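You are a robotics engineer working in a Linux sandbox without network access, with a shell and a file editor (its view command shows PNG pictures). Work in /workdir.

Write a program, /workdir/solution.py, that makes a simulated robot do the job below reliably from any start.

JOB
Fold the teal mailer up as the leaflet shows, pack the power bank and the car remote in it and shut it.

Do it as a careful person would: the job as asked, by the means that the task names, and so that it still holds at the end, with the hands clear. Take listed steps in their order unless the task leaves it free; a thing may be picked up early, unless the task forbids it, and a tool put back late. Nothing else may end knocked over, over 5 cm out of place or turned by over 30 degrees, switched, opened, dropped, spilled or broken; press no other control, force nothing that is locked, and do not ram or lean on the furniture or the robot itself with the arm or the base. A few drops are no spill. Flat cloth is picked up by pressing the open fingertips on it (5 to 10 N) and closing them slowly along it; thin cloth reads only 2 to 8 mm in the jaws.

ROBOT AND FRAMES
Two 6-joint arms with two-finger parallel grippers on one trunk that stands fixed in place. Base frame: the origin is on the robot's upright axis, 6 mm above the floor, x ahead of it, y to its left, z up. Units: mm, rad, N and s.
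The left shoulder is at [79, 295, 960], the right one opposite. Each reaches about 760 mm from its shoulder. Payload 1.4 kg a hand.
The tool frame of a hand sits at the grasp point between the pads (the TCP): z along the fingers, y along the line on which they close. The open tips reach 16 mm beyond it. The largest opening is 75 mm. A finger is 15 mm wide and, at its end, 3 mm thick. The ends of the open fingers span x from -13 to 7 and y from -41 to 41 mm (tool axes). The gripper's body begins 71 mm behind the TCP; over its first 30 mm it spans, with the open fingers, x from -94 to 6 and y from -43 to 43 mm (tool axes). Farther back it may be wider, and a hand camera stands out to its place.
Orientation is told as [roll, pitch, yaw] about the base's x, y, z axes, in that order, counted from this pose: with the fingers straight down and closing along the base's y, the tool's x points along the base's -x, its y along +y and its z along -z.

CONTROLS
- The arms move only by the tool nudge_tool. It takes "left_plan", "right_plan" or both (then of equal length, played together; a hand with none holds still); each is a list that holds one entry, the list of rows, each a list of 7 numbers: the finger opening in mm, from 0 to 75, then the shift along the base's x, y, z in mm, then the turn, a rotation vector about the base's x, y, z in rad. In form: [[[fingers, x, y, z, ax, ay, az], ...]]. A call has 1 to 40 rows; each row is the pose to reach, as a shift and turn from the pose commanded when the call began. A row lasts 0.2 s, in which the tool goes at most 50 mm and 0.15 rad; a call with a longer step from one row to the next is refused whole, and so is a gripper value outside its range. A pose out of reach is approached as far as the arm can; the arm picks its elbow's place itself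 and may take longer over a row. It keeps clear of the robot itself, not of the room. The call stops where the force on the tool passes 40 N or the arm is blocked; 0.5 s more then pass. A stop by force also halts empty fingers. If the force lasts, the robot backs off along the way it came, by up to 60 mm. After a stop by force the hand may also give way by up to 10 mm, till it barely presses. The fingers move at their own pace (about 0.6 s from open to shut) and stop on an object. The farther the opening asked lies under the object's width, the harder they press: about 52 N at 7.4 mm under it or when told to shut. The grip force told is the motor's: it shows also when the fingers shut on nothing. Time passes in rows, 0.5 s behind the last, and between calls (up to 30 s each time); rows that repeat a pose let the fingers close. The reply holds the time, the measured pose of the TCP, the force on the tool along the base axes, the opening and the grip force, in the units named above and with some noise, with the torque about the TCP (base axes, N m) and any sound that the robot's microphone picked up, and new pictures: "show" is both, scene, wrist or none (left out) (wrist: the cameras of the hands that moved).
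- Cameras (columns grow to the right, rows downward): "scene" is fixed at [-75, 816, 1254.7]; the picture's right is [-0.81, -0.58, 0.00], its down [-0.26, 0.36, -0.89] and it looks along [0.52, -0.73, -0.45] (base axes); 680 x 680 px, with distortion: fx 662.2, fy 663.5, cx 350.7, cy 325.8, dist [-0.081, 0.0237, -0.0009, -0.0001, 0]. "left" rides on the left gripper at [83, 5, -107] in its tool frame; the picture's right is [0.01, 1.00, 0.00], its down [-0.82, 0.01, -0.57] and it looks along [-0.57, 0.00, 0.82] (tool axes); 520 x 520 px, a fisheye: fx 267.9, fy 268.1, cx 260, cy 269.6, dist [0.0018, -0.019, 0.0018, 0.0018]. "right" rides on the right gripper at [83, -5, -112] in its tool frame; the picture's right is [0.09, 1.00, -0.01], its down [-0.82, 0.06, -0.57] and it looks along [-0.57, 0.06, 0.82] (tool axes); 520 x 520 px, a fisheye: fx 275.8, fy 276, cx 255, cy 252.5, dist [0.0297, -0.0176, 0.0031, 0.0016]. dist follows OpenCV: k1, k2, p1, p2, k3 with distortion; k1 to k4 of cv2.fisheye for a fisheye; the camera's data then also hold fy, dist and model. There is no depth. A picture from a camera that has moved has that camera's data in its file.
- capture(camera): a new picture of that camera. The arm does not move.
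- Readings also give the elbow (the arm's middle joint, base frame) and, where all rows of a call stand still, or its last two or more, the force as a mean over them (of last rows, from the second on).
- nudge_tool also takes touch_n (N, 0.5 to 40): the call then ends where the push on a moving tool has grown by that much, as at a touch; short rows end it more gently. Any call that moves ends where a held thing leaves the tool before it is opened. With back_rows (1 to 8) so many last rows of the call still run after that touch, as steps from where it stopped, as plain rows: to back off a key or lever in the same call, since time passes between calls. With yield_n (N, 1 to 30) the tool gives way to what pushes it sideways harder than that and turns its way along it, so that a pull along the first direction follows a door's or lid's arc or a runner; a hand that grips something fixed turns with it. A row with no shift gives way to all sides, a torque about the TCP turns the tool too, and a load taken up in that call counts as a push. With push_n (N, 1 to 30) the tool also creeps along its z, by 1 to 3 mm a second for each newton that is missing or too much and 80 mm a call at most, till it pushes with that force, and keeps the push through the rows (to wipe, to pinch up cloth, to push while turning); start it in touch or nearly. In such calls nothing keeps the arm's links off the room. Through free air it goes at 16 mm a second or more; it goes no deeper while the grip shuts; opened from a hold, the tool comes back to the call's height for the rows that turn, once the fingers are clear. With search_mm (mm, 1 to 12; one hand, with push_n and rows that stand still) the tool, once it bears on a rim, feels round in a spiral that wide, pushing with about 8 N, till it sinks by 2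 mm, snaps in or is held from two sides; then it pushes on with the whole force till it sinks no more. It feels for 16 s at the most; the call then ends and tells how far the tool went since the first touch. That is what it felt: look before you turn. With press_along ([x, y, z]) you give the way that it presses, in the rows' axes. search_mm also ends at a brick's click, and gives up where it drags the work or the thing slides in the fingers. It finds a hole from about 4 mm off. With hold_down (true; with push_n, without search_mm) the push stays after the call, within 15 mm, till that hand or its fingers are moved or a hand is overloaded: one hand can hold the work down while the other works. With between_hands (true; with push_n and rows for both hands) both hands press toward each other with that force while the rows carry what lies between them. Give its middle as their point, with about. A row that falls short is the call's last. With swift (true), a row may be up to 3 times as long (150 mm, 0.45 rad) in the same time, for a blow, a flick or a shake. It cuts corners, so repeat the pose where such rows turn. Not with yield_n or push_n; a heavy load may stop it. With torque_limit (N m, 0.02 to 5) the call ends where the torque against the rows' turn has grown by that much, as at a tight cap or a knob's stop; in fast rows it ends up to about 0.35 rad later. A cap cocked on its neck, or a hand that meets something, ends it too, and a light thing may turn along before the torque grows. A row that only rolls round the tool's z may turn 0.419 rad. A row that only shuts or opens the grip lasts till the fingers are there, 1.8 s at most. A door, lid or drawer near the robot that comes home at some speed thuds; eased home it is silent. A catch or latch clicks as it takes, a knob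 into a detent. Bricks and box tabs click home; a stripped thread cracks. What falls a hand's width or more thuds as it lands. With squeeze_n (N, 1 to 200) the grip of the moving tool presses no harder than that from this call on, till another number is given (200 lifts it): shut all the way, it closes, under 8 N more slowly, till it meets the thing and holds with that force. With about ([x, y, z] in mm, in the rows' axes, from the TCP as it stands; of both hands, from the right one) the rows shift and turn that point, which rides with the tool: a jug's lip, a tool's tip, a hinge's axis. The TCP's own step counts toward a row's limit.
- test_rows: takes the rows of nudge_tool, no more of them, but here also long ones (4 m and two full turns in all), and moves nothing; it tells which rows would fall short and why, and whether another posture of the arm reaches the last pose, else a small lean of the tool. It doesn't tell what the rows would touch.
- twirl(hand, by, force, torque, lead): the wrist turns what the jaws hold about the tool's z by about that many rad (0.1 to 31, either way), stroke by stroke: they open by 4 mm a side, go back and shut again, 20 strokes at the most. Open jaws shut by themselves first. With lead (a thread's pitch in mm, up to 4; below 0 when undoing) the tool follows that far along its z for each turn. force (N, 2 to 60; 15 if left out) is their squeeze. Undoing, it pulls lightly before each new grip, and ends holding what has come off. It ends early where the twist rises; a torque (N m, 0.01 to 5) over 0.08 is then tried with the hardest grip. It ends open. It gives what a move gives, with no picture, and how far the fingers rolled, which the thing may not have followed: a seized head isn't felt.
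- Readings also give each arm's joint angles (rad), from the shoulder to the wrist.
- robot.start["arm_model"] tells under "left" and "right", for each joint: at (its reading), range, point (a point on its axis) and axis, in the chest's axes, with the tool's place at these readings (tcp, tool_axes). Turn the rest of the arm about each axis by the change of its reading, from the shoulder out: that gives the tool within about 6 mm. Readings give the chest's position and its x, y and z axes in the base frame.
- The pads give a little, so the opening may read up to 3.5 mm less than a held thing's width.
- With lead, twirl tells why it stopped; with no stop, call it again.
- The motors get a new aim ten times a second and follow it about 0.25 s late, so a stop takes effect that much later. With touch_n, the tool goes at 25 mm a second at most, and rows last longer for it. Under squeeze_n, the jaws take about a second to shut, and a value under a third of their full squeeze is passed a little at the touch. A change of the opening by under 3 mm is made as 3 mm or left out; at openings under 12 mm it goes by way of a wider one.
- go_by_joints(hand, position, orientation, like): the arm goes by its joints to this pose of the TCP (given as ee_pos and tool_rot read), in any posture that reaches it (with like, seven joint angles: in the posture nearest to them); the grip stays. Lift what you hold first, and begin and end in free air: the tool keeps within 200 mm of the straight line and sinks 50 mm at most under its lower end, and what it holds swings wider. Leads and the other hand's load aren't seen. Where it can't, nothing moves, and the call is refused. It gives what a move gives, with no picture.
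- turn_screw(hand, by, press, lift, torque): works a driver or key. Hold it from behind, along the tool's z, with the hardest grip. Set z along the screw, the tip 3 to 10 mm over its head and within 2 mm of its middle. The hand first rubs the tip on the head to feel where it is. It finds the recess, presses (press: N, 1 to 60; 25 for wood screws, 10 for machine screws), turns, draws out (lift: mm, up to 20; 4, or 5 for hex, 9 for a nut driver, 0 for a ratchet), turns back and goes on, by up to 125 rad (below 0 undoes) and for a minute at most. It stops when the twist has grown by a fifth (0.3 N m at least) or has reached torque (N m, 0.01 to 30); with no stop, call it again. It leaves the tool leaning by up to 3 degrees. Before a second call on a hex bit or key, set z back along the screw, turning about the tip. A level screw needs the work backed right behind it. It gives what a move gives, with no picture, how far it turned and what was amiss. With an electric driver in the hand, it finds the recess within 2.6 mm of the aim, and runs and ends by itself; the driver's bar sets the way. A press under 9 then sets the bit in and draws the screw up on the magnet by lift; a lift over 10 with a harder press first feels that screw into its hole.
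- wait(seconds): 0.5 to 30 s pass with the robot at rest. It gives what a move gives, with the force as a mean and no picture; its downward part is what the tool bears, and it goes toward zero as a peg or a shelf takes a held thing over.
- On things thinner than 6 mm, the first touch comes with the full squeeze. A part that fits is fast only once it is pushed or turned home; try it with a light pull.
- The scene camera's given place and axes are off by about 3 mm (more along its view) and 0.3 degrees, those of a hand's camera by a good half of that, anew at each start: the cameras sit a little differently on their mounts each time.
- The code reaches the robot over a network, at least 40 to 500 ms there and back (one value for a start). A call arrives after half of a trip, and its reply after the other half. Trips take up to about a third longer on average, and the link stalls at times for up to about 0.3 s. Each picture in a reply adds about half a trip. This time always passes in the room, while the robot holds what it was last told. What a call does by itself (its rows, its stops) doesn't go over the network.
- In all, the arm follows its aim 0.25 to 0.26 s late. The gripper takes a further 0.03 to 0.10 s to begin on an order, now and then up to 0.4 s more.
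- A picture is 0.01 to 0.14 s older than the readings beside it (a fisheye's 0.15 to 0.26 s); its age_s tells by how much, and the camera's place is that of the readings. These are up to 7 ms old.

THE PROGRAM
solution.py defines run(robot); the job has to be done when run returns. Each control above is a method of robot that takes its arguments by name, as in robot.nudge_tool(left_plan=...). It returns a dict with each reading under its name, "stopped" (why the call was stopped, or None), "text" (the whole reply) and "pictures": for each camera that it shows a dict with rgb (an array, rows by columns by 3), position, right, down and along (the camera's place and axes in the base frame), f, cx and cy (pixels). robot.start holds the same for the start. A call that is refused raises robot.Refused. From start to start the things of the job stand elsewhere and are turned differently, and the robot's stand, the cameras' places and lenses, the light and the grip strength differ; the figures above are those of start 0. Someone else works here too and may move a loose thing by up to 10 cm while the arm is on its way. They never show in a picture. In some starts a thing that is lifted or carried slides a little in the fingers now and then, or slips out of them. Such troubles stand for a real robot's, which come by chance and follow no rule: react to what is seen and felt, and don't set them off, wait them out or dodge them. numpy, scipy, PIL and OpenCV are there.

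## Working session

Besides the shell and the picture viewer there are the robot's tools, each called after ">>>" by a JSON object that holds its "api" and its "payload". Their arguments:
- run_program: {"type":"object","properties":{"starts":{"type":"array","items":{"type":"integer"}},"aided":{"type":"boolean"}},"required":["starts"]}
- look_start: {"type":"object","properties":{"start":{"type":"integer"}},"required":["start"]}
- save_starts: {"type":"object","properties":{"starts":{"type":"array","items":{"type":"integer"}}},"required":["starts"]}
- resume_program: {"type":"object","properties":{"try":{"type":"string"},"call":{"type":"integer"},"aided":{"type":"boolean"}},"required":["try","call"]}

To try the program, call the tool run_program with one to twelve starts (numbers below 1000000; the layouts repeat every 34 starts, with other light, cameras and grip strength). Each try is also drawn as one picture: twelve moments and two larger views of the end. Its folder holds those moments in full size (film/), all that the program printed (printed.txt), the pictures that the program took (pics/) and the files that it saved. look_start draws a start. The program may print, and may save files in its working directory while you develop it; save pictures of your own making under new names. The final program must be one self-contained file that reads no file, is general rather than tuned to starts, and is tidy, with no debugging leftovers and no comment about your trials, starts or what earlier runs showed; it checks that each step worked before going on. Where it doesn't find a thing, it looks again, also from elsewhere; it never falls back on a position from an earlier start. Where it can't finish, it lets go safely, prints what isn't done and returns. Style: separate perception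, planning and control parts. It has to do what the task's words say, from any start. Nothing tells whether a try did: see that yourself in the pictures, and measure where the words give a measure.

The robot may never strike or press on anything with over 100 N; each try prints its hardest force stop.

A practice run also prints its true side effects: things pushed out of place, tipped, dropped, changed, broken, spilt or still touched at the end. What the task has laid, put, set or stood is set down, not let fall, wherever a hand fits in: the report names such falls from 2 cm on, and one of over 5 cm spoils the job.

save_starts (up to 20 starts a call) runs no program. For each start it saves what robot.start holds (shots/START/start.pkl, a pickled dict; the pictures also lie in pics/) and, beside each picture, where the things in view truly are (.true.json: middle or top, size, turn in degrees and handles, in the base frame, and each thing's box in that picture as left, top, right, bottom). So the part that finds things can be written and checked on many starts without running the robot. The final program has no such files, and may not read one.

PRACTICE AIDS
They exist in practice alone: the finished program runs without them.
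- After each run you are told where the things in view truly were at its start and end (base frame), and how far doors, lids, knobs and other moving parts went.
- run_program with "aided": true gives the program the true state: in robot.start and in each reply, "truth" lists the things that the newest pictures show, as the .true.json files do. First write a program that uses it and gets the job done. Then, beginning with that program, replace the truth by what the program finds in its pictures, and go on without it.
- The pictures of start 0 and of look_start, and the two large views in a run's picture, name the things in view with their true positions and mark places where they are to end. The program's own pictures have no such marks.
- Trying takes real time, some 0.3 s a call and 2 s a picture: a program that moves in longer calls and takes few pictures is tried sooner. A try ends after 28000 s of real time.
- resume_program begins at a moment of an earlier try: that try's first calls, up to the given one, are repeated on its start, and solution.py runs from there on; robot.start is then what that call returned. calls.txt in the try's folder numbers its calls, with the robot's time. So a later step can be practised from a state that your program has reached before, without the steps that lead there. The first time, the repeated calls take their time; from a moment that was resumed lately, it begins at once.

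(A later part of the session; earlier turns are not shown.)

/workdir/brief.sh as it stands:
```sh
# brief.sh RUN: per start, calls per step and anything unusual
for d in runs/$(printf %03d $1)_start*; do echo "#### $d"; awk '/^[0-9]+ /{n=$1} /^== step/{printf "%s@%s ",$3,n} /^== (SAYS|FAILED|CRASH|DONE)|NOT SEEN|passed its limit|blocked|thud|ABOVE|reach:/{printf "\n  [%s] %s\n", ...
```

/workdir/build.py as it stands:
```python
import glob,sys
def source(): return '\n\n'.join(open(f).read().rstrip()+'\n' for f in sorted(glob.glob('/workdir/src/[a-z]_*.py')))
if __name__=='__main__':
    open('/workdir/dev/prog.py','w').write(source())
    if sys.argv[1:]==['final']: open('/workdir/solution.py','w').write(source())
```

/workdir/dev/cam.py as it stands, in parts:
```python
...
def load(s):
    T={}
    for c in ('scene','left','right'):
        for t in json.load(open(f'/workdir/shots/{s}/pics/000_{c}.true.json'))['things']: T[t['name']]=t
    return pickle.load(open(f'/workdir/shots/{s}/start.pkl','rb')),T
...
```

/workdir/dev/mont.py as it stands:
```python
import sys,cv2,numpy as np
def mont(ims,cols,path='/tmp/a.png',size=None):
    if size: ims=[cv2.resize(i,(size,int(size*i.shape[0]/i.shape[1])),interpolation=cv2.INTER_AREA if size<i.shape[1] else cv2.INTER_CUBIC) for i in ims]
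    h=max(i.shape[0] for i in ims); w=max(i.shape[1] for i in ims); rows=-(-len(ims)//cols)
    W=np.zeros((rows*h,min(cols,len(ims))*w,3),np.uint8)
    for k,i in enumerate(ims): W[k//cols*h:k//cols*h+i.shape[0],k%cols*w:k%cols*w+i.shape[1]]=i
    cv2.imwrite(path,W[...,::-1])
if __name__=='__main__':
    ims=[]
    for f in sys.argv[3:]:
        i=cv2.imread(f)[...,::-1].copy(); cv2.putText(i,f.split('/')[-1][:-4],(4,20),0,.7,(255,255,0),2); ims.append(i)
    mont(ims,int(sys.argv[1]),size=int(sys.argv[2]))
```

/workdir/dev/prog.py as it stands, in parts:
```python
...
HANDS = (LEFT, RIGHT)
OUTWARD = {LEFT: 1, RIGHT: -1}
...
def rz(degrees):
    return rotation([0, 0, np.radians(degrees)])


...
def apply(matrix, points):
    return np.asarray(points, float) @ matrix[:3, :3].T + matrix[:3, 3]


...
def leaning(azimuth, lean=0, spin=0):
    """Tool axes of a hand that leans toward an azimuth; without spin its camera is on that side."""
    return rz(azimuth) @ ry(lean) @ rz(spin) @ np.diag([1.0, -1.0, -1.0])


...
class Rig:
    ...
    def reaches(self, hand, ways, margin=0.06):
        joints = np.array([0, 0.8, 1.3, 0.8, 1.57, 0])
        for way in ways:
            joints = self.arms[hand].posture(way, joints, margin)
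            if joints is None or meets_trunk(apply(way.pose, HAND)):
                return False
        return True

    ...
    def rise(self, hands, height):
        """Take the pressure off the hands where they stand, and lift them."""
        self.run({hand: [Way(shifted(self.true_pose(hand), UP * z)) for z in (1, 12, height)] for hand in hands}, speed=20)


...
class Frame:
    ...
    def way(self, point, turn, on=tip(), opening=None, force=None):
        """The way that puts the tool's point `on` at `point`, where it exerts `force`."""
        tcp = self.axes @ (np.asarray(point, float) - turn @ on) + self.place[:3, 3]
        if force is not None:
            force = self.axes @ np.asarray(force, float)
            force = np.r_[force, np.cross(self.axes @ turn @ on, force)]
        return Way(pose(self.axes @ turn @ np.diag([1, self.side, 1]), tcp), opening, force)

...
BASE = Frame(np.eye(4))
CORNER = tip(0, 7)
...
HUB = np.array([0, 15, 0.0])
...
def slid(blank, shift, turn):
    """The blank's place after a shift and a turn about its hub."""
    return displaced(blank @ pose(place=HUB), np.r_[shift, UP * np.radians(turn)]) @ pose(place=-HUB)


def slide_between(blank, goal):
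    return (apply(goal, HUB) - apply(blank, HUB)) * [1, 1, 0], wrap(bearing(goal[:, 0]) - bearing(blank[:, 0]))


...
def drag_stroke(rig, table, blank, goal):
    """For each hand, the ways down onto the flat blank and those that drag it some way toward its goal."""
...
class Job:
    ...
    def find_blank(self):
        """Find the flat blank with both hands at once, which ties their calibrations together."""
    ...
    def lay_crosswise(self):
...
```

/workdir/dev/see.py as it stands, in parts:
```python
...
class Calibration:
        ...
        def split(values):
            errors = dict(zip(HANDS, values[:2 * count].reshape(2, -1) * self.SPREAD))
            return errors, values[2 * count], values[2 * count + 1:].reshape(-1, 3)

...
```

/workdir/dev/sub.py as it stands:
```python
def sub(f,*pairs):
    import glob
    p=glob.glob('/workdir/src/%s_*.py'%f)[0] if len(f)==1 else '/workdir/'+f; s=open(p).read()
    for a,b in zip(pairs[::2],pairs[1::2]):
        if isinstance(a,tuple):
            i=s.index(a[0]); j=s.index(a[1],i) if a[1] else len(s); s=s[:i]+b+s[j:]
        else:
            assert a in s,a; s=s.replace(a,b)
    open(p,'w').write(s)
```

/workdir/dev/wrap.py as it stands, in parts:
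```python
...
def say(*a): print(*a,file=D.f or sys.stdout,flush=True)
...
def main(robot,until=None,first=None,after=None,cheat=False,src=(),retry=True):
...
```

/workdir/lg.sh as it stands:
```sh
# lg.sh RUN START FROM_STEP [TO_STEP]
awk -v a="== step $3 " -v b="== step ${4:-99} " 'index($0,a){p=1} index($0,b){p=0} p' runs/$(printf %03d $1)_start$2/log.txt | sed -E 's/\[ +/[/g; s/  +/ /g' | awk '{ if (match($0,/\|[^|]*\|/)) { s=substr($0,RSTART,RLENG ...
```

```bash
cd /workdir; bash brief.sh 91; bash lg.sh 91 534 2 | cut -c1-200 | head -70
```

```text
#### runs/091_start358
0@ 1@84 2@119 3@132 4@178 5@189 6@209 7@263 8@312 9@359 10@406 11@412 
  [425]    ABOVE 0.00
  [425]    ABOVE 0.00
  [433] == DONE
#### runs/091_start393
0@ 1@76 2@111 3@130 4@167 5@178 6@198 7@253 8@302 
  [308]    ITEM car remote NOT SEEN ([462.0, 484.0, 753.0], -159.0, [67.0, 33.0, 16.0], 0)
9@351 10@398 11@404 
  [417]    ABOVE 0.00
  [417]    ABOVE 0.00
  [425] == DONE
#### runs/091_start428
0@ 1@68 2@103 3@128 4@165 5@176 6@196 7@250 8@299 9@342 10@389 11@395 
  [408]    ABOVE 0.00
  [408]    ABOVE 0.00
  [416] == DONE
#### runs/091_start463
0@ 1@84 2@123 3@148 4@185 5@196 6@216 7@270 8@319 9@362 10@409 11@415 
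  [428]    ABOVE 0.00
  [428]    ABOVE 0.00
  [436] == DONE
#### runs/091_start499
0@ 1@78 2@113 3@126 4@172 5@183 6@203 7@256 8@305 9@348 10@395 11@401 
  [414]    ABOVE 0.00
  [414]    ABOVE 0.00
  [422] == DONE
#### runs/091_start534
0@ 1@52 2@87 
  [97] == SAYS Trying again, as right hand out of reach, approached as far as the arm can row 8 (row 8: the arm would meet the robot's bo
  [110] == SAYS Trying again, as right hand out of reach, approached as far as the arm can row 6 (row 6: the arm would meet the robot's bo
  [123] == FAILED Halted right hand out of reach, approached as far as the arm can row 6 (row 6: the arm would meet the robot's body; shor
#### runs/091_start569
0@ 1@82 
  [93]    ITEM car remote NOT SEEN ([541.0, -406.0, 740.0], 106.0, [77.0, 38.0, 17.0], 0)
2@110 3@123 4@160 5@171 6@191 7@245 8@293 9@336 10@383 11@389 
  [402]    ABOVE 0.00
  [402]    ABOVE 0.00
  [410] == DONE
#### runs/091_start604
0@ 1@76 2@111 3@130 4@167 5@178 6@198 7@252 8@301 9@344 10@391 11@397 
  [410]    ABOVE 0.00
  [410]    ABOVE 0.00
  [418] == DONE
#### runs/091_start639
0@ 
  [82]    ITEM power bank NOT SEEN ([521.0, 287.0, 740.0], -98.0, [90.0, 53.0, 16.0], 0)
1@82 2@135 3@148 4@185 5@196 6@216 7@271 8@331 9@374 10@421 11@427 
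  [440]    ABOVE 0.00
  [440]    ABOVE 0.00
  [448] == DONE
#### runs/091_start675
0@ 1@82 2@104 3@117 4@154 5@165 6@185 7@239 8@299 9@342 10@389 11@395 
  [408]    ABOVE 0.00
  [408]    ABOVE 0.00
  [416] == DONE
== step 2 slide it into reach
88 find_blank+5 l e[0 1 1] F[1 0 0] o0/39 r e[0 0 0] F[-1 0 0] o0/36 |358 -118 y114|
91 lay_crosswise+8 l e[-1 1 2] F[1 0 1] o0/39 r e[1 -1 1] F[1 0 2] o0/36 
92 lay_crosswise+9 l e[11 5 -1] F[-5 -4 11] o0/39 r e[6 -25 1] F[-1 4 4] o0/36 |313 -52 y128|
93 lay_crosswise+10 l e[1 -1 -1] F[0 1 -2] o0/39 r e[0 0 -1] F[0 0 -2] o0/36 
94 find_blank+5 l e[1 1 -1] F[2 -1 -1] o0/40 r e[0 -1 0] F[0 1 0] o0/35 
 > 97 right hand out of reach, approached as far as the arm can: row 8 (row 8: the arm would meet the robot's body; short by 15.0 mm and 0.0 rad)
97 lay_crosswise+8 l e[0 0 2] F[2 1 1] o0/39 r e[0 0 14] F[1 0 0] o0/36 
== SAYS Trying again, as right hand out of reach, approached as far as the arm can row 8 (row 8: the arm would meet the robot's body; short by 15.0 mm and 0.0 rad)
98 retreat+9 l e[0 0 0] F[1 0 1] o0/39 
99 retreat+9 l e[1 1 -2] F[-3 -1 -1] o0/39 
100 retreat+9 l e[0 0 -2] F[0 1 -2] o0/39 
101 retreat+9 r e[0 0 0] F[0 0 0] o0/36 
102 retreat+9 r e[0 0 -1] F[0 -1 -2] o0/36 
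103 retreat+9 r e[0 -1 1] F[2 2 -1] o0/36 
104 persist+5 l e[1 -1 -2] F[1 0 -1] o0/39 r e[0 0 0] F[0 -1 1] o0/36 
 SEEN 0s [308.1 -55.8] 127.3
107 find_blank+5 l e[0 0 0] F[1 -1 0] o0/39 r e[0 1 0] F[0 1 0] o0/36 
 > 110 right hand out of reach, approached as far as the arm can: row 6 (row 6: the arm would meet the robot's body; short by 14.0 mm and 0.0 rad)
110 lay_crosswise+8 l e[0 0 -1] F[0 0 1] o0/39 r e[0 1 14] F[-1 1 0] o0/35 
== SAYS Trying again, as right hand out of reach, approached as far as the arm can row 6 (row 6: the arm would meet the robot's body; short by 14.0 mm and 0.0 rad)
111 retreat+9 l e[0 0 0] F[0 1 1] o0/39 
112 retreat+9 l e[0 0 -1] F[0 0 -2] o0/39 
113 retreat+9 l e[0 0 -1] F[1 2 0] o0/39 
114 retreat+9 r e[0 0 0] F[0 1 0] o0/36 
115 retreat+9 r e[0 0 0] F[0 -1 -2] o0/36 
116 retreat+9 r e[-1 -1 -1] F[3 2 -1] o0/36 
117 persist+5 l e[2 2 -1] F[2 0 -1] o0/39 r e[0 2 -1] F[0 1 0] o0/36 
 SEEN 0s [307.8 -55.4] 127.3
120 find_blank+5 l e[1 0 1] F[1 0 1] o0/39 r e[1 1 0] F[-2 2 0] o0/36 
 > 123 right hand out of reach, approached as far as the arm can: row 6 (row 6: the arm would meet the robot's body; short by 13.0 mm and 0.0 rad)
123 lay_crosswise+8 l e[0 0 1] F[-1 0 0] o0/39 r e[0 0 14] F[-1 0 1] o0/36 
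== FAILED Halted right hand out of reach, approached as far as the arm can row 6 (row 6: the arm would meet the robot's body; short by 13.0 mm and 0.0 rad)
cpu 13 {'lbe': 0, 'lo': 0, 'back': 0, 'lt': 0, 'lw': 0, 'li': 0, 'lid': 0, 'lfe': 0, 'front': 0, 'rbe': 0, 'tuck': 0, 'rw': 0, 'ri': 0, 'rt': 0, 'rfe': 0, 'ro': 0}
```

View /workdir/runs/091_start534/film.png

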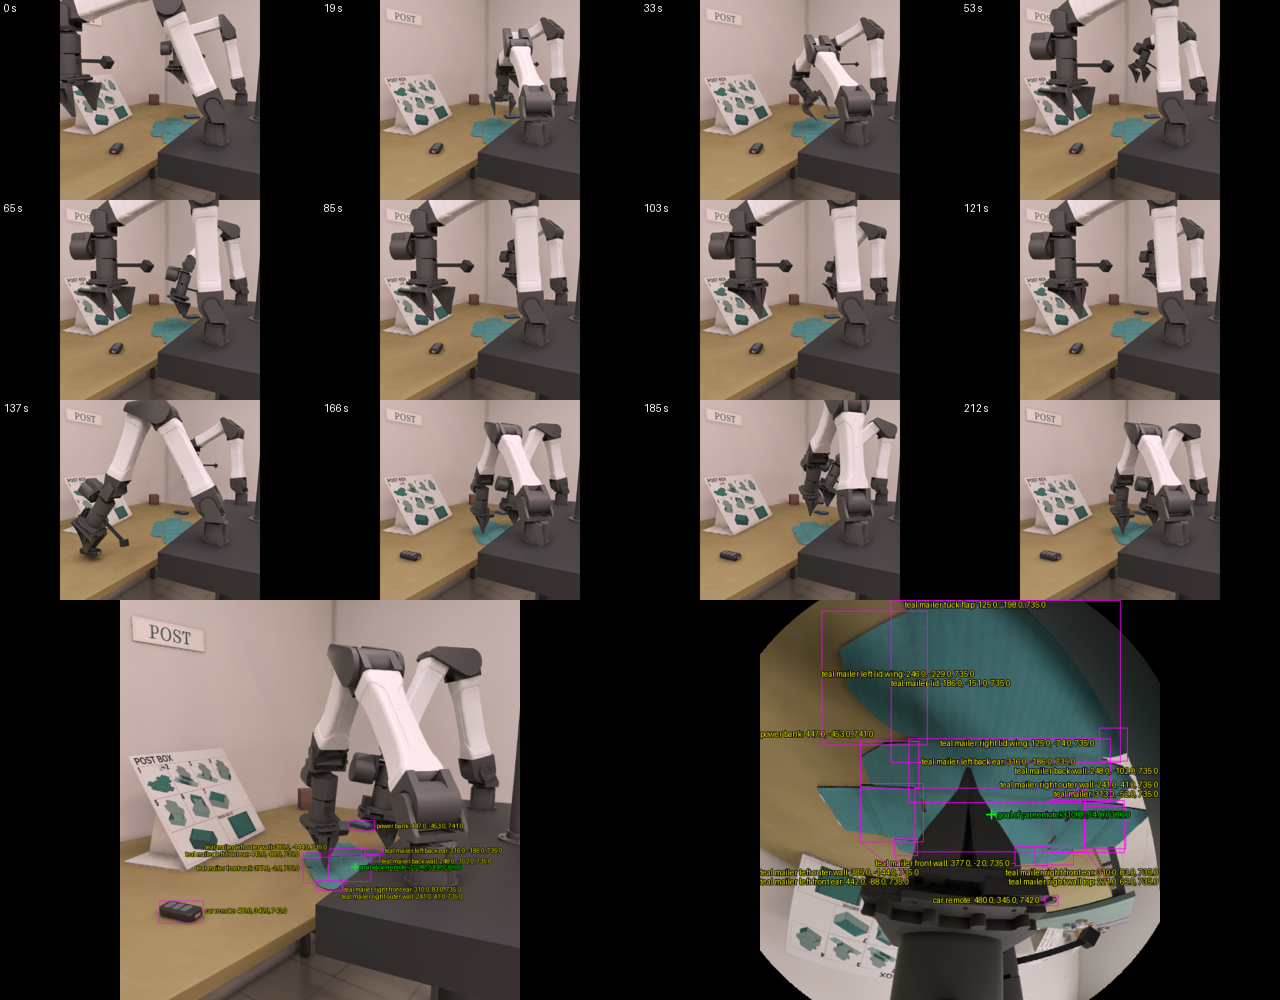

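```bash
cd /workdir && cat src/c_control.py src/e_eyes.py
```

```text
# ================================================================ control

class Arm:
    """Kinematics of one arm, with the errors that separate its true pose from the one it reads."""

    JOINTS = [0, 1, 3, 4, 5, 6]
    STIFFNESS = np.array([400, 400, 400, 14, 14, 10]) * 1e3

    def __init__(self, model, chest):
        self.zero = np.array(model['at'])[self.JOINTS]
        self.limits = np.array(model['range'])[self.JOINTS]
        self.points = np.array(model['point'])[self.JOINTS] + chest
        axes = np.array(model['axis'])[self.JOINTS]
        self.axes = axes / np.linalg.norm(axes, axis=1, keepdims=True)
        u, _, v = np.linalg.svd(np.array(model['tool_axes']).T)
        self.tool = pose(u @ v, np.array(model['tcp']) + chest)
        self.errors = np.zeros(17)

    @staticmethod
    def deviation(joints, errors):
        """True minus read joint angles: six offsets, the sag of four joints under their load, and the wrist's play."""
        upper, fore, hand = np.cumsum(joints[1:4])
        levers = np.sin([upper, fore - 0.24, hand]) * [1, 0.8, 0.3 * np.sin(joints[4])]
        sag = errors[6:9] * np.cumsum(levers[::-1])[::-1] * [0.5, 1, 3] + [0, 0, errors[9] * np.tanh(levers[2] / 0.04)]
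        return errors[:6] + [0, *sag, errors[10] * np.cos(hand) * np.cos(joints[4]), 0]

    def mounting(self, errors):
        """The transform from the arm's nominal place to its true one."""
        shoulder = pose(place=self.points[0])
        return displaced(shoulder, errors[11:17]) @ inverse(shoulder)

    def forward(self, joints):
        """The tool's pose, and each joint's point and axis."""
        link, points, axes = np.eye(4), [], []
        for point, axis, angle in zip(self.points, self.axes, joints - self.zero):
            points.append(apply(link, point))
            axes.append(link[:3, :3] @ axis)
            turn = rotation(axis * angle)
            link = link @ pose(turn, point - turn @ point)
        return link @ self.tool, np.array(points), np.array(axes)

    def linearised(self, joints):
        """The tool's pose and its Jacobian."""
        tool, points, axes = self.forward(joints)
        return tool, np.vstack([np.cross(axes, tool[:3, 3] - points).T, axes.T])

    def solve(self, goal, joints):
        """Joint angles for a pose, or None."""
        weight = np.array([1, 1, 1, 200, 200, 200.0])
        for _ in range(30):
            tool, jacobian = self.linearised(joints)
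            error, jacobian = difference(goal, tool) * weight, jacobian * weight[:, None]
            if np.linalg.norm(error) < 0.03:
                return joints
            step = np.linalg.solve(jacobian.T @ jacobian + 10 * np.eye(6), jacobian.T @ error)
            joints = np.clip(joints + step * min(1, 0.4 / np.abs(step).max()), *(self.limits + [-0.15, 0.15]).T)
        return None

    def true_pose(self, joints, errors):
        return self.mounting(errors) @ self.forward(joints + self.deviation(joints, errors))[0]

    def posture(self, way, joints, margin):
        """The joint angles to order so that the tool truly stands as the way says and exerts its force, or None."""
        true = self.solve(inverse(self.mounting(self.errors)) @ way.pose, joints)
        if true is None:
            return None
        joints = true - self.deviation(true - self.deviation(true, self.errors), self.errors)
        if way.force is not None:
            joints = joints + self.linearised(true)[1].T @ way.force / self.STIFFNESS
        within = (joints > self.limits[:, 0] + margin) & (joints < self.limits[:, 1] - margin)
        return joints if within.all() else None

    def command(self, way, joints):
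        """The pose to order and its joint angles; at the edge of the arm's reach the hand leans about its tip."""
        pivot = pose(place=apply(way.pose, tip()))
        across = rz(bearing(pivot[:3, 3] - self.points[0])) @ [0, -1, 0]
        for lean, axis in itertools.product((0, 2, 4, 7, 10, 14, 19, 25), (across, -across, UP, DOWN)):
            leant = pivot @ pose(rotation(axis * np.radians(lean))) @ inverse(pivot) @ way.pose
            found = self.posture(way._replace(pose=leant), joints, 0.02)
            if found is not None:
                return self.forward(found)[0], found
        raise Halted('%s is out of reach' % way.pose[:3, 3].round())


class Rig:
    """Moves the hands along ways given as true poses in the base frame."""

    MOST_ROWS = 40

    def __init__(self, robot):
        self.robot, self.reply = robot, robot.start
        chest = np.array([0, 0, round(robot.start['chest position'][2])])
        self.arms = {hand: Arm(robot.start['arm_model'][hand], chest) for hand in HANDS}
        self.ordered = {hand: self.read_pose(hand) for hand in HANDS}
        self.jaws = {hand: min(75.0, self.opening(hand)) for hand in HANDS}
        self.clicks = 0

    def read_pose(self, hand):
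        roll, pitch, yaw = np.degrees(self.reply[hand + '_tool_rot'])
        return pose(rz(yaw) @ ry(pitch) @ rx(roll) @ leaning(180), self.reply[hand + '_ee_pos'])

    def joints(self, hand):
        """The joint angles, refined by the tool's pose, which reads more steadily."""
        rough = np.array(self.reply[hand + '_joint angles'])[Arm.JOINTS]
        exact = self.arms[hand].solve(self.read_pose(hand), rough)
        return rough if exact is None else exact

    def true_pose(self, hand):
        return self.arms[hand].true_pose(self.joints(hand), self.arms[hand].errors)

    def opening(self, hand):
        return max(0.0, self.reply[hand + '_opening'])

    def push(self, hand):
        return np.linalg.norm(self.reply[hand + '_force'])

    def picture(self, hand):
        self.reply = {**self.reply, **self.robot.capture(camera=hand)}
        return self.reply['pictures'][hand]

    def reaches(self, hand, ways, margin=0.06):
        joints = np.array([0, 0.8, 1.3, 0.8, 1.57, 0])
        for way in ways:
            joints = self.arms[hand].posture(way, joints, margin)
            if joints is None or meets_trunk(apply(way.pose, HAND)):
                return False
        return True

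    def azimuth(self, hand, point):
        """The bearing from a point to a hand's shoulder."""
        return bearing(self.arms[hand].points[0] - point)

    def rows(self, plans, speed, turn):
        """Poses and openings, row by row; the hands pass their n-th ways together."""
        rows = {hand: [(self.ordered[hand], self.jaws[hand])] for hand in plans}
        joints = {hand: self.joints(hand) for hand in plans}
        for index in range(max(map(len, plans.values()))):
            legs, count = {}, 1
            for hand, ways in plans.items():
                way, (start, opening) = ways[min(index, len(ways) - 1)], rows[hand][-1]
                goal, joints[hand] = self.arms[hand].command(way, joints[hand])
                step = difference(goal, start)
                legs[hand] = start, step, opening, 0 if way.opening is None else way.opening - opening
                count = max(count, np.linalg.norm(step[:3]) / speed, np.linalg.norm(step[3:]) / turn)
            for part in np.linspace(0, 1, int(np.ceil(count)) + 1)[1:]:
                for hand, (start, step, opening, wider) in legs.items():
                    rows[hand].append((displaced(start, step * part), np.clip(opening + wider * part, 0, 75)))
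        return {hand: rows[hand][1:] for hand in plans}

    def send(self, rows, options):
        """One call of the robot; gives what cut it short, or None."""
        orders = {hand + '_plan': [[[float(opening), *difference(goal, self.ordered[hand]).tolist()]
                                    for goal, opening in some]] for hand, some in rows.items()}
        try:
            self.reply = self.robot.nudge_tool(**orders, **options)
        except self.robot.Refused as refusal:
            raise Halted(str(refusal)) from None
        self.clicks += len(re.findall(r'\bclick\b', self.reply['text']))
        for hand, some in rows.items():
            self.ordered[hand], self.jaws[hand] = some[-1]
        trouble = self.reply['stopped'] or next(
            (key + ' ' + str(told) for key, told in self.reply.items() if 'out of reach' in key), None)
        if trouble:
            self.ordered = {hand: self.read_pose(hand) for hand in HANDS}
        return trouble

    def run(self, plans, speed=30, turn=0.12, dwell=0, carrying=False, **options):
        """Follow a list of ways for each hand, at `speed` mm and `turn` rad a row, then stand for `dwell` rows.

        Card that slides off the fingers ends a call like a lost load; unless something is carried, the move goes on.
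        """
        rows = {hand: some + some[-1:] * dwell for hand, some in self.rows(plans, speed, turn).items()}
        stops = 0
        while any(rows.values()):
            still = {hand: [(self.ordered[hand], self.jaws[hand])] * max(map(len, rows.values())) for hand in HANDS}
            trouble = self.send({hand: some[:self.MOST_ROWS] for hand, some in rows.items()}, options)
            options = {}
            if not trouble:
                rows = {hand: some[self.MOST_ROWS:] for hand, some in rows.items()}
                continue
            stops += 1
            slid = re.search(r'row (\d+).*left the tool', trouble)
            if not slid or carrying or stops > 6:
                raise Halted(trouble)
            rows = {hand: self.rejoined(hand, some[int(slid[1]) - 1:] or some[-1:])
                    for hand, some in {**still, **rows}.items()}

    def rejoined(self, hand, rows):
        """The rows, led in from where the hand was stopped."""
        step = difference(rows[0][0], self.ordered[hand])
        return [(displaced(self.ordered[hand], step * part), rows[0][1]) for part in (1 / 3, 2 / 3)] + rows

    def move(self, hand, *ways, **options):
        self.run({hand: ways}, **options)

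    def rise(self, hands, height):
        """Take the pressure off the hands where they stand, and lift them."""
        self.run({hand: [Way(shifted(self.true_pose(hand), UP * z)) for z in (1, 12, height)] for hand in hands}, speed=20)
class Eyes:
    """Takes pictures with the hands' cameras and keeps what they have shown."""

    FREE, ON_TABLE = (30, 30, 30, 0.1, 0.1, 0.1), (15, 15, 1, 0.004, 0.004, 0.1)
    WIDE, CLOSE = (24, 24, 16, 12, 8, 5, 3, 3, 2), (8, 6, 4, 3, 3, 2)
    USUAL_TABLE = 740.0

    def __init__(self, rig):
        self.rig = rig
        self.calibration = Calibration(rig.arms, self.USUAL_TABLE)
        self.mailer, self.table, self.items = None, None, {}
        self.touched, self.locked, self.worked = True, set(), {}

    @property
    def surface(self):
        return self.calibration.height - CARD / 2

    def view(self, hand):
        rig = self.rig
        picture = rig.picture(hand)
        view = View(picture, hand, rig.joints(hand), rig.read_pose(hand))
        view.camera = self.calibration.camera(view)
        parts = [apply(rig.true_pose(each), part) for each in HANDS
                 for part in gripper_parts(rig.opening(each)) + (wrist_parts() if each != hand else [])]
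        for each in HANDS:
            _, shoulder, elbow, wrist = rig.arms[each].forward(rig.joints(each))[1][:4]
            parts += [(corners(*[(-45, 45)] * 3) + np.array(link)[:, None]).reshape(-1, 3)
                      for link in ((shoulder, elbow), (elbow, wrist)) if each != hand]
        view.hide(parts, 6)
        return view

    def sight_blank(self, view):
        """Look for the flat blank and, if it is in view, improve the calibration by it."""
        calibration = self.calibration
        for anew in (False, True)[self.mailer is None:]:
            place = search_place([view], FLAT, calibration.height, range(0, 360, 4)) if anew else self.mailer.place
            mailer, covariance, found, due = fit_mailer([view], Mailer(place, FLAT), self.FREE, {}, self.WIDE)
            if found > max(80, 0.7 * due):
                calibration.add(view, mailer.place, covariance, self.touched)
                self.mailer, self.touched = Mailer(calibration.place(), FLAT), False
                return True
        return False

    def expect(self, worked):
        """Take note of the least, the likely and the greatest angle at which creases will be found next."""
        self.worked = {name: limits for name, limits in {**self.worked, **worked}.items() if name not in self.locked}

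    def follow_mailer(self, views):
        """Find the mailer again, and the angles of the creases that were worked on."""
        height, worked = self.calibration.height, self.worked
        likely = {**self.mailer.angles, **{name: limits[1] for name, limits in worked.items()}}
        loose = {name: 12 if name in worked else 6 if abs(likely[name]) > 8 else 1
                 for name in list(PANELS)[1:] if name not in self.locked}
        for anew, angles in itertools.product((False, True), (likely, self.mailer.angles)):
            place = search_place(views, angles, height, range(0, 360, 4)) if anew else self.mailer.place
            mailer = fit_mailer(views, Mailer(place, angles), self.ON_TABLE, loose, self.WIDE)[0]._replace(angles=angles)
            for name in filter(worked.get, PANELS):
                mailer = search_crease(views, mailer, name, *worked[name])
            mailer, _, found, due = fit_mailer(views, mailer, self.ON_TABLE, loose, self.CLOSE)
            if found > max(50, 0.6 * due):
                self.mailer, self.worked = Mailer(levelled(mailer.place, height), mailer.angles), {}
                return True
        return False

    def lock(self, angles):
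        """Take note of creases that can no longer move."""
        self.mailer = Mailer(self.mailer.place, {**self.mailer.angles, **angles})
        self.locked |= set(angles)
        self.expect({})

    def sight_item(self, views, name, least=0.6):
        """Look for an item on the table; `least` is how well it must fit the pictures."""
        views = [view.without(self.mailer) for view in views]
        expected = [self.items[name].place] if name in self.items else []
        for item, fit in search_item(views, name, self.surface + USUAL_SIZES[name][2] / 2, expected):
            among_others = self.table.clearance(item.place[:3, 3]) < 0
            if fit > (0.75 if among_others else least) and self.table.room(item.place[:3, 3]) > 0:
                self.items[name] = item
                return True
        return False

    def map_table(self, views):
        """Find the items and the free table in pictures that were taken while the calibration went on."""
        for view in views:
            view.camera = self.calibration.camera(view)
        ground = Ground([view.without(self.mailer) for view in views], self.surface)
        self.table = Table(ground, mailer_parts(self.mailer))
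        for name in USUAL_SIZES:
            self.sight_item(views, name)
        self.table = Table(ground, mailer_parts(self.mailer) + [
            apply(item.place, item_hull(item) * item.size) for item in self.items.values()])
```

```bash
cd /workdir && grep -h "lay_crosswise+9" runs/091_*/log.txt runs/086_*/log.txt | sed -E 's/\[ +/[/g; s/  +/ /g' | cut -c1-150 | head -60; grep -n "class Table" -A48 src/d_perception.py
```

```text
124 lay_crosswise+9 l e[8 19 1] F[-1 -3 4] o0/44 r e[5 -2 0] F[-4 5 10] o0/41 |439 82 y-164|
130 lay_crosswise+9 l e[6 8 0] F[1 -4 7] o0/44 r e[3 4 0] F[-6 0 12] o0/42 |413 49 y-178|
116 lay_crosswise+9 l e[8 19 1] F[-1 -5 11] o0/42 r e[6 -3 0] F[-5 4 10] o0/39 |383 60 y-156|
122 lay_crosswise+9 l e[-2 1 1] F[4 -3 9] o0/42 r e[-1 1 0] F[-4 3 15] o0/39 |401 63 y-173|
128 lay_crosswise+9 l e[7 -3 0] F[6 0 11] o0/42 r e[-1 2 0] F[-6 2 13] o0/38 |403 63 y-175|
108 lay_crosswise+9 l e[9 24 1] F[-1 -3 4] o0/45 r e[9 -6 -1] F[-5 4 9] o0/44 |347 94 y-133|
114 lay_crosswise+9 l e[-3 18 1] F[1 -5 5] o0/44 r e[9 -2 -1] F[-5 3 10] o0/44 |346 61 y-149|
120 lay_crosswise+9 l e[-17 16 1] F[3 -4 7] o0/44 r e[-25 -5 1] F[2 0 1] o0/44 |421 62 y-172|
126 lay_crosswise+9 l e[-1 6 1] F[4 -2 8] o0/44 r e[2 2 -1] F[-6 0 9] o0/44 |417 54 y-179|
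128 lay_crosswise+9 l e[3 -2 0] F[0 6 9] o0/46 r e[-8 28 0] F[0 -3 2] o0/44 |415 -67 y-41|
134 lay_crosswise+9 l e[-2 -4 0] F[5 4 11] o0/47 r e[6 13 -1] F[-4 -6 7] o0/44 |403 -66 y-23|
140 lay_crosswise+9 l e[0 9 0] F[0 1 9] o0/46 r e[8 10 -1] F[-5 -4 6] o0/44 |442 -52 y-7|
146 lay_crosswise+9 l e[1 -2 0] F[5 1 12] o0/46 r e[2 -5 -1] F[-5 0 8] o0/43 |450 -59 y-1|
118 lay_crosswise+9 l e[-2 2 0] F[-4 -4 9] o0/43 r e[4 8 -1] F[-1 -5 12] o0/43 |441 93 y177|
124 lay_crosswise+9 l e[0 3 0] F[-4 -3 9] o0/43 r e[4 4 0] F[-3 -5 12] o0/44 |408 49 y178|
92 lay_crosswise+9 l e[11 5 -1] F[-5 -4 11] o0/39 r e[6 -25 1] F[-1 4 4] o0/36 |313 -52 y128|
115 lay_crosswise+9 l e[-5 -4 0] F[5 4 12] o0/42 r e[-9 21 0] F[0 -7 6] o0/37 |462 -42 y-17|
121 lay_crosswise+9 l e[-2 -3 0] F[7 4 12] o0/42 r e[10 3 0] F[-6 -4 7] o0/38 |476 -48 y-1|
116 lay_crosswise+9 l e[-4 -8 0] F[-1 6 7] o0/39 r e[-5 -3 -1] F[6 -2 12] o0/40 |462 76 y-2|
122 lay_crosswise+9 l e[-1 -4 0] F[1 4 9] o0/40 r e[-2 -5 0] F[2 5 11] o0/41 |435 12 y-1|
128 lay_crosswise+9 l e[-1 -6 0] F[1 4 8] o0/39 r e[-2 -4 0] F[3 6 14] o0/41 |406 -54 y-2|
140 lay_crosswise+9 l e[-4 11 0] F[0 -5 9] o0/38 r e[-1 0 -1] F[2 6 12] o0/37 |410 47 y-147|
146 lay_crosswise+9 l e[4 -4 0] F[5 -6 11] o0/39 r e[-3 2 -1] F[-4 5 10] o0/38 |415 51 y-175|
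109 lay_crosswise+9 l e[-2 -2 0] F[-5 -5 12] o0/46 r e[16 12 -1] F[-1 4 10] o0/46 |406 61 y171|
115 lay_crosswise+9 l e[-2 -1 0] F[-6 -1 12] o0/46 r e[2 3 0] F[8 2 10] o0/46 |404 62 y178|
95 lay_crosswise+9 l e[1 -4 -1] F[-6 -2 14] o0/37 r e[-5 -8 0] F[6 6 8] o0/37 |399 60 y177|
111 lay_crosswise+9 l e[1 -2 0] F[2 6 12] o0/40 r e[11 20 0] F[-1 -3 2] o0/35 |436 -57 y-8|
117 lay_crosswise+9 l e[1 0 -1] F[7 1 11] o0/39 r e[1 -2 -1] F[-4 0 11] o0/35 |435 -57 y-5|
109 lay_crosswise+9 l e[-4 22 1] F[0 -5 8] o0/44 r e[-4 -2 0] F[-1 4 10] o0/44 |401 63 y-156|
115 lay_crosswise+9 l e[-8 9 0] F[4 -3 10] o0/44 r e[3 1 -1] F[-4 3 9] o0/45 |409 58 y-179|
109 lay_crosswise+9 l e[-6 -11 1] F[0 5 11] o0/40 r e[-6 0 0] F[7 -3 11] o0/41 |465 -49 y0|
115 lay_crosswise+9 l e[-3 0 -1] F[7 -1 12] o0/41 r e[-3 0 0] F[7 0 12] o0/41 |453 -48 y1|
103 lay_crosswise+9 l e[-1 -6 -1] F[1 6 11] o0/38 r e[-11 22 1] F[1 -5 4] o0/39 |370 -52 y-52|
109 lay_crosswise+9 l e[0 -7 0] F[1 4 10] o0/39 r e[5 17 0] F[-1 -7 6] o0/38 |400 -61 y-10|
115 lay_crosswise+9 l e[-4 6 -1] F[4 -2 12] o0/38 r e[7 6 0] F[-6 -2 7] o0/38 |417 -49 y-1|
126 lay_crosswise+9 l e[6 2 0] F[0 6 10] o0/41 r e[12 7 1] F[-1 -7 10] o0/39 |428 -40 y-12|
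132 lay_crosswise+9 l e[3 0 0] F[7 3 10] o0/41 r e[-6 -10 0] F[1 4 12] o0/40 |401 -62 y-2|
96 lay_crosswise+9 l e[6 -3 1] F[3 4 10] o0/45 r e[5 -9 -1] F[-2 3 11] o0/42 |448 -56 y-3|
113 lay_crosswise+9 l e[2 0 0] F[-1 5 11] o0/40 r e[16 1 3] F[-1 -7 14] o0/42 |453 46 y-14|
119 lay_crosswise+9 l e[1 -6 0] F[-2 4 9] o0/40 r e[5 -6 0] F[-4 3 10] o0/41 |460 -22 y-1|
125 lay_crosswise+9 l e[2 -7 0] F[-1 4 9] o0/40 r e[0 -8 0] F[3 4 9] o0/42 |463 -62 y-1|
289:class Table:
290-    """Where the table's top ends and what stands on it, apart from the given convex parts."""
291-
292-    def __init__(self, ground, parts):
293-        covered = np.any([ground.hull(ground.cells(part)) for part in parts], axis=0)
294-        away, hue, smooth = ground.distance(covered), np.diff(ground.colour), ground.roughness < 0.025
295-        plain = smooth & (np.linalg.norm(hue - np.median(hue[smooth & (away < 100)], axis=0), axis=2) < 0.13)
296-        labels, count = ndimage.label(ground.distance(~ndimage.binary_fill_holes(plain)) > 20)
297-        shares = np.bincount(labels[(labels > 0) & (away < 100)], minlength=count + 1)
298-        if not shares.any():
299-            raise NotSeen('the table top is not to be seen')
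300-        bare = ground.distance(shares[labels] > 0.25 * shares.max()) <= 24
301-        top = ground.hull(np.argwhere(bare))
302-        taken = ground.distance(~top | ndimage.binary_fill_holes(bare | (away < 30))) > 24
303-        self.inside, self.free = ground.distance(~top, True), ground.distance(taken, True) - 24
304-
305-    def room(self, points):
306-        """How far the points are within the edge."""
307-        return self.inside[tuple(Ground.cells(points).T)]
308-
309-    def clearance(self, points):
310-        """How far the points are from what stands on the table."""
311-        return self.free[tuple(Ground.cells(points).T)]
312-
313-
314-def search_item(views, name, height, expected=()):
315-    """The item at each place on the table where something looks like it, the best first."""
316-    found = []
317-    for place in (*expected, *Ground(views, height).spots()):
318-        seeing = [view for view in views if view.sample(view.clear, view.pixels(place[None, :3, 3]))[0]]
319-        nearest = sorted(seeing, key=lambda view: np.linalg.norm(view.camera[:3, 3] - place[:3, 3]))[:3]
320-        if nearest:
321-            found.append(fit_item(nearest, Item(name, place, USUAL_SIZES[name]), LYING, (10, 8, 6, 4, 3, 3)))
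322-    return sorted(found, key=lambda fit: -fit[1])
323-
324-
325-class Calibration:
326-    """The arms' and cameras' errors, the table's height and the blank's places, adjusted to sightings of the blank."""
327-
328-    SPREAD = np.array([0.015] * 3 + [0.05, 0.015, 0.06] + [0.015, 0.015, 0.01, 0.003, 0.005]
329-                      + [6, 4, 3, 0.008, 0.015, 0.01] + [2, 2, 3] + [0.005] * 3)
330-    SLACK = np.diag([0.4] * 3 + [0.002] * 3) ** 2
331-
332-    def __init__(self, arms, height):
333-        self.arms, self.height = arms, height
334-        self.errors = {hand: np.zeros(len(self.SPREAD)) for hand in HANDS}
335-        self.places, self.sightings, self.covariance = [], [], None
336-
337-    def camera(self, view, change=0):
```

```bash
cd /workdir && grep -n "def meets_trunk" -B14 -A14 src/b_shapes.py; cat dev/t11.py; python3 - <<'E'
import glob,json,re
seen={}
for f in sorted(glob.glob('/workdir/shots/*/pics/*.true.json')):
    s=int(f.split('/')[3])
    d=json.load(open(f))
    d=d if isinstance(d,list) else d.get('things',d)
    for t in d:
        if isinstance(t,dict) and t.get('name')=='teal mailer': seen[s%34]=(t['centre'],t['yaw'])
for k in sorted(seen): print(k,seen[k])
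E
```

```text
135-def wrist_parts():
136-    """Corner points of the wrist and of the camera on its boom, in the tool frame."""
137-    return [corners((-115, 27), (-70, 70), (-125, -270)), corners((-85, 105), (-25, 25), (-85, -135))]
138-
139-
140-def filled(part):
141-    """Points throughout a convex part."""
142-    blend = np.linspace(0, 1, 6)[:, None, None, None]
143-    return (part[:, None] * blend + part * (1 - blend)).reshape(-1, 3)
144-
145-
146-HAND = np.vstack([filled(part) for part in gripper_parts(75) + wrist_parts()])
147-
148-
149:def meets_trunk(points):
150-    """Whether any point is at the plate that the arms stand on, or at their feet."""
151-    x, y, z = points.T
152-    return bool(((x < 175) & (np.abs(y) < 455) & (z < 880) | (np.hypot(x - 60, np.abs(y) - 300) < 85) & (z < 1000)).any())
"""t11.py RUNDIR...: table maps and item candidates of the survey -> /tmp/a.png"""
import sys; sys.path.insert(0,'/workdir/dev')
from wrap import *
from mont import mont
ims=[]
for n in sys.argv[1:]:
    e=[e for e in readlog(n+'/keep.pkl') if e[0]=='survey'][0]; things=e[3]; views,place=e[4:]
    m=Mailer(place,FLAT); vs=[v.without(m) for v in views]; h=place[2,3]-1.5
    G=Ground(vs,h); T=Table(G,mailer_parts(m))
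    for name in (BANK,REMOTE):
        print(n,name,things[name]['centre'],[(it.place[:2,3].round().tolist(),round(float(sh),2),round(T.room(it.place[:3,3]))) for it,sh in search_item(vs,name,h+8) if sh>.3 and T.room(it.place[:3,3])>0])
    im=np.nan_to_num(np.exp(G.colour)-8).astype(np.uint8)
    for M,c in ((T.inside>0,(255,255,0)),(T.free<=0,(255,0,0))): im[M&~ndimage.binary_erosion(M)]=c
    ims.append(im[::-1,::-1])
mont(ims,2,size=520)
0 ([460.0, -10.0, 736.0], 77.0)
1 ([518.0, -56.0, 743.0], 158.0)
2 ([487.0, 46.0, 742.0], 160.0)
3 ([375.0, -70.0, 751.0], -84.0)
4 ([397.0, -94.0, 741.0], -35.0)
5 ([406.0, 21.0, 742.0], -59.0)
6 ([436.0, 122.0, 741.0], -62.0)
7 ([289.0, -32.0, 747.0], -98.0)
8 ([445.0, -78.0, 734.0], 140.0)
9 ([463.0, 13.0, 751.0], -24.0)
10 ([449.0, 126.0, 743.0], -61.0)
11 ([402.0, 40.0, 742.0], 158.0)
12 ([392.0, 65.0, 743.0], -2.0)
13 ([456.0, -25.0, 737.0], -51.0)
14 ([444.0, 14.0, 745.0], -102.0)
15 ([307.0, 205.0, 735.0], 155.0)
16 ([490.0, 34.0, 748.0], 46.0)
17 ([460.0, 21.0, 743.0], -62.0)
18 ([469.0, 135.0, 741.0], -122.0)
19 ([393.0, 123.0, 746.0], -116.0)
20 ([365.0, 151.0, 735.0], -105.0)
21 ([461.0, -30.0, 748.0], -82.0)
22 ([383.0, -29.0, 732.0], -91.0)
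23 ([483.0, 145.0, 732.0], 169.0)
24 ([358.0, -118.0, 735.0], 114.0)
25 ([489.0, -101.0, 733.0], -60.0)
26 ([490.0, 155.0, 751.0], 39.0)
27 ([452.0, -17.0, 734.0], -91.0)
28 ([516.0, 54.0, 746.0], 47.0)
29 ([476.0, 67.0, 749.0], 152.0)
30 ([313.0, 40.0, 737.0], -96.0)
31 ([395.0, 73.0, 750.0], -41.0)
32 ([319.0, -45.0, 746.0], -87.0)
33 ([483.0, 67.0, 740.0], -147.0)
```

```bash
cd /workdir && python3 - <<'E'
import sys; sys.path.insert(0,'dev')
from sub import sub
sub('f','''    shift, turn = shift * min(1.3, 80 / (np.linalg.norm(shift) + 1e-6)), np.clip(turn * 1.3, -60, 60)

    def tracks(shift_share, turn_share):
        return np.array([[apply(blank, HUB) + shift * shift_share * part + rz(turn * turn_share * (part - 0.5)) @ [0, s, 0]
''','''    shift, turn = shift * min(1.3, 80 / (np.linalg.norm(shift) + 1e-6)), np.clip(turn * 1.3, -60, 60)
    hub = apply(blank, HUB)
    ahead = np.clip(360 - hub[0], 0, 50)

    def tracks(shift_share, turn_share):
        return np.array([[hub + shift * shift_share * part + rz(turn * turn_share * (part - 0.5)) @ [ahead, s, 0]
''','''        lean = leaning(rig.azimuth(hand, track[3]), 11)
        pulls = np.gradient(track, axis=0)
        pulls *= 7 / (np.linalg.norm(pulls, axis=1, keepdims=True) + 0.5)
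''','''        pulls = np.gradient(track, axis=0)
        pulls *= 7 / (np.linalg.norm(pulls, axis=1, keepdims=True) + 0.5)
        azimuth = rig.azimuth(hand, track[3])
        slant = np.interp(pulls[3] @ rz(azimuth)[:, 0], (-7, 0), (SLANT[0], 11))
        leans = [leaning(azimuth - OUTWARD[hand] * aside, slant) for aside in (0, 20, 40, 60)]
        lean = next((lean for lean in leans if rig.reaches(hand, [BASE.way(point, lean, CORNER) for point in track])), leans[0])
''','HUB = np.array([0, 15, 0.0])','HUB = np.array([0, 15, 0.0])\nSLANT = [11]')
E
python3 build.py && cat > solution.py <<'E'
import sys,os; sys.path.insert(0,'/workdir/dev')
from wrap import *
def after(job):
    rig,eyes=job.rig,job.eyes
    for sl in (11,20,28,3):
        prog.SLANT[0]=sl
        for sh,t in (((0,0,0),45),((0,0,0),-45),((45,0,0),0)):
            b=eyes.mailer.place
            down,drag=drag_stroke(rig,eyes.table,b,slid(b,np.array(sh,float),t))
            rig.run(down); rig.run(drag,speed=8); rig.rise(HANDS,30); eyes.touched=True; job.find_blank()
            say('== TEST',sl,sh,t,*slide_between(b,eyes.mailer.place))
        job.lay_crosswise()
def run(robot): main(robot,src=[91],until=2,after=after)
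E
ls runs/091_start534/state*
```

```text
runs/091_start534/state_1_54_88.9.pkl
runs/091_start534/state_2_87_144.9.pkl
```

>>> {"api": "resume_program", "payload": {"try": "runs/091_start534", "call": 87, "aided": true}}

```text
start 534: the program ran to its end; ended at 406 s after 141 calls; force stops 0; side effects: none; picture: runs/092_start534/film.png
truly, at the start (base frame, mm): teal mailer middle [358.0, -118.0, 735.0], turned 114.0 degrees; power bank middle [349.0, -383.0, 741.0], turned 38.0 degrees; teal mailer inside top [354.0, -120.0, 736.0], turned 114.0 degrees; car remote middle [441.0, 245.0, 742.0], turned -68.0 degrees; teal mailer left back ear middle [328.0, -249.0, 735.0], turned to 0.0 degrees (shut 90.0, open 0.0); teal mailer left outer wall middle [405.0, -226.0, 735.0], turned to -0.0 degrees (shut 90.0, open 0.0); teal mailer back wall middle [283.0, -151.0, 735.0], turned to -0.0 degrees (shut 90.0, open 0.0); teal mailer left wall top middle [418.0, -255.0, 735.0], turned to 0.0 degrees (shut 90.0, open 0.0); teal mailer left lid wing middle [250.0, -274.0, 735.0], turned to 0.0 degrees (shut 90.0, open 0.0); teal mailer left inner wall middle [431.0, -284.0, 735.0], turned to 0.0 degrees (shut 90.0, open 0.0); teal mailer lid middle [210.0, -184.0, 735.0], turned to -0.0 degrees (shut 90.0, open 0.0); teal mailer left front ear middle [475.0, -184.0, 735.0], turned to -0.0 degrees (shut 90.0, open 0.0); teal mailer front wall middle [432.0, -85.0, 735.0], turned to 0.0 degrees (shut 90.0, open 0.0); teal mailer right back ear middle [241.0, -52.0, 735.0], turned to 0.0 degrees (shut 90.0, open 0.0); teal mailer tuck flap middle [140.0, -215.0, 735.0], turned to -0.0 degrees (shut 90.0, open 0.0); teal mailer right lid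 wing middle [170.0, -94.0, 735.0], turned to -0.0 degrees (shut 90.0, open 0.0)
truly, at the end (base frame, mm): teal mailer middle [401.0, 58.0, 735.0], turned 178.0 degrees; power bank middle [447.0, -453.0, 741.0], turned -22.0 degrees; teal mailer inside top [401.0, 54.0, 736.0], turned 178.0 degrees; car remote middle [480.0, 345.0, 742.0], turned 6.0 degrees; teal mailer left lid wing middle [493.0, -107.0, 735.0], turned to 0.1 degrees (shut 90.0, open 0.0); teal mailer left front ear middle [512.0, 134.0, 735.0], turned to 0.1 degrees (shut 90.0, open 0.0); teal mailer left back ear middle [506.0, -26.0, 735.0], turned to 0.1 degrees (shut 90.0, open 0.0); teal mailer front wall middle [404.0, 140.0, 735.0], turned to 0.0 degrees (shut 90.0, open 0.0); teal mailer lid middle [395.0, -103.0, 735.0], turned to 0.0 degrees (shut 90.0, open 0.0); teal mailer back wall middle [398.0, -23.0, 735.0], turned to -0.0 degrees (shut 90.0, open 0.0); teal mailer left outer wall middle [518.0, 54.0, 735.0], turned to 0.0 degrees (shut 90.0, open 0.0); teal mailer left wall top middle [551.0, 53.0, 735.0], turned to 0.3 degrees (shut 90.0, open 0.0); teal mailer tuck flap middle [392.0, -179.0, 735.0], turned to 0.0 degrees (shut 90.0, open 0.0); teal mailer left inner wall middle [583.0, 52.0, 735.0], turned to 0.1 degrees (shut 90.0, open 0.0); teal mailer right front ear middle [296.0, 142.0, 735.0], turned to 0.1 degrees (shut 90.0, open 0.0); teal mailer right lid wing middle [297.0, -100.0, 735.0], turned to 0.2 degrees (shut 90.0, open 0.0)
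truly, parts that move: teal mailer left back ear turns from 90 (shut) to 0 (open) degrees: 0 at the start, 0 to 0.1 on the way, 0.1 at the end; teal mailer left outer wall turns from 90 (shut) to 0 (open) degrees: -0 at the start, -0 to 0.3 on the way, 0 at the end; teal mailer back wall turns from 90 (shut) to 0 (open) degrees: -0 at the start, -0 to -0 on the way, -0 at the end; teal mailer left wall top turns from 90 (shut) to 0 (open) degrees: 0 at the start, 0 to 0.3 on the way, 0.3 at the end; teal mailer left lid wing turns from 90 (shut) to 0 (open) degrees: 0 at the start, 0 to 0.1 on the way, 0.1 at the end; teal mailer left inner wall turns from 90 (shut) to 0 (open) degrees: 0 at the start, 0 to 0.1 on the way, 0.1 at the end; teal mailer lid turns from 90 (shut) to 0 (open) degrees: -0 at the start, -0 to -0 on the way, 0 at the end; teal mailer left front ear turns from 90 (shut) to 0 (open) degrees: -0 at the start, -0 to 0.1 on the way, 0.1 at the end
```

```bash
cd /workdir && grep -E "crosswise\+9|==|>|after.*F\[[^]]* ([4-9]|[0-9][0-9])\]" runs/092_start534/log.txt | sed -E 's/\[ +/[/g; s/  +/ /g' | cut -c1-170
```

```text
== step 2 slide it into reach
92 lay_crosswise+9 l e[11 4 -1] F[-5 -3 12] o0/39 r e[7 -19 0] F[-1 4 4] o0/36 |356 -42 y153|
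98 lay_crosswise+9 l e[7 -5 -1] F[-5 3 10] o0/39 r e[-8 -21 0] F[3 6 5] o0/35 |374 19 y175|
104 lay_crosswise+9 l e[-5 -9 -1] F[3 3 8] o0/39 r e[-18 -17 1] F[2 3 3] o0/36 |411 66 y-180|
110 after+7 l e[3 0 -1] F[-5 -2 11] o0/39 r e[-14 -7 0] F[5 3 6] o0/36 |400 65 y-144|
== TEST 11 (0, 0, 0) 45 [-2.7 2.2 0. ] 35.6797855846616
116 after+7 l e[-12 19 0] F[3 -3 3] o0/39 r e[2 -5 -1] F[-3 3 9] o0/36 |394 74 y-177|
== TEST 11 (0, 0, 0) -45 [-14.8 6.6 -0. ] -32.98641284750212
122 after+7 l e[-5 -2 0] F[4 -1 6] o0/39 r e[-3 3 -1] F[4 1 9] o0/36 |402 74 y-177|
== TEST 11 (45, 0, 0) 0 [9.5 -0.5 -0. ] -0.4096151284857683
131 lay_crosswise+9 l e[-2 7 0] F[2 -3 8] o0/39 r e[4 7 -1] F[-3 -4 10] o0/36 |405 53 y179|
137 after+7 l e[6 1 -1] F[-6 -2 13] o0/39 r e[-23 -11 2] F[2 1 0] o0/36 |377 46 y-151|
== TEST 20 (0, 0, 0) 45 [-20.8 -5.2 0. ] 29.575812569890275
143 after+7 l e[-16 20 3] F[2 -2 1] o0/39 r e[4 -4 -1] F[-4 3 9] o0/35 |328 55 y-165|
== TEST 20 (0, 0, 0) -45 [-52.5 8.2 0. ] -14.304394043403732
== TEST 20 (45, 0, 0) 0 [25.9 0.3 -0. ] 1.303655954800405
158 lay_crosswise+9 l e[-23 8 2] F[-2 2 0] o0/39 r e[-23 1 1] F[3 1 1] o0/36 |376 59 y-163|
164 lay_crosswise+9 l e[-15 8 2] F[1 -1 0] o0/39 r e[5 -1 -1] F[-2 3 9] o0/36 |397 56 y-175|
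170 after+7 l e[4 -1 -1] F[-5 -1 12] o0/39 r e[-18 -6 3] F[2 2 1] o0/36 |356 47 y-150|
== TEST 28 (0, 0, 0) 45 [-36.9 -7.4 -0. ] 25.202758116458682
176 after+7 l e[-13 14 3] F[1 -1 1] o0/39 r e[3 -4 -1] F[-2 4 10] o0/35 |347 45 y-176|
== TEST 28 (0, 0, 0) -45 [-13.7 -2.7 0. ] -26.458996391747547
== TEST 28 (45, 0, 0) 0 [7.4 0.6 0. ] 0.19875725469364625
191 lay_crosswise+9 l e[-17 -5 1] F[3 0 1] o0/39 r e[-16 -2 3] F[2 1 1] o0/36 |377 48 y-179|
197 lay_crosswise+9 l e[-12 -6 0] F[3 0 3] o0/39 r e[-15 -5 3] F[3 1 1] o0/35 |407 57 y177|
203 after+7 l e[1 1 -1] F[-6 -1 10] o0/40 r e[-10 -7 0] F[7 4 8] o0/36 |401 56 y-148|
== TEST 3 (0, 0, 0) 45 [2.9 1.9 0. ] 35.27405360552814
209 after+7 l e[-5 9 -1] F[6 -7 11] o0/39 r e[0 -3 -1] F[-3 3 9] o0/36 |413 58 y175|
== TEST 3 (0, 0, 0) -45 [3. -0.6 -0. ] -37.77923983408607
215 after+7 l e[-14 -1 -1] F[8 -1 9] o0/39 r e[-15 -4 -1] F[6 4 8] o0/36 |470 59 y175|
== TEST 3 (45, 0, 0) 0 [56.1 -0.3 0. ] 0.5804750142108048
224 lay_crosswise+9 l e[3 -1 -1] F[-6 1 10] o0/39 r e[9 3 -1] F[-4 -2 12] o0/36 |401 58 y178|
== DONE
```

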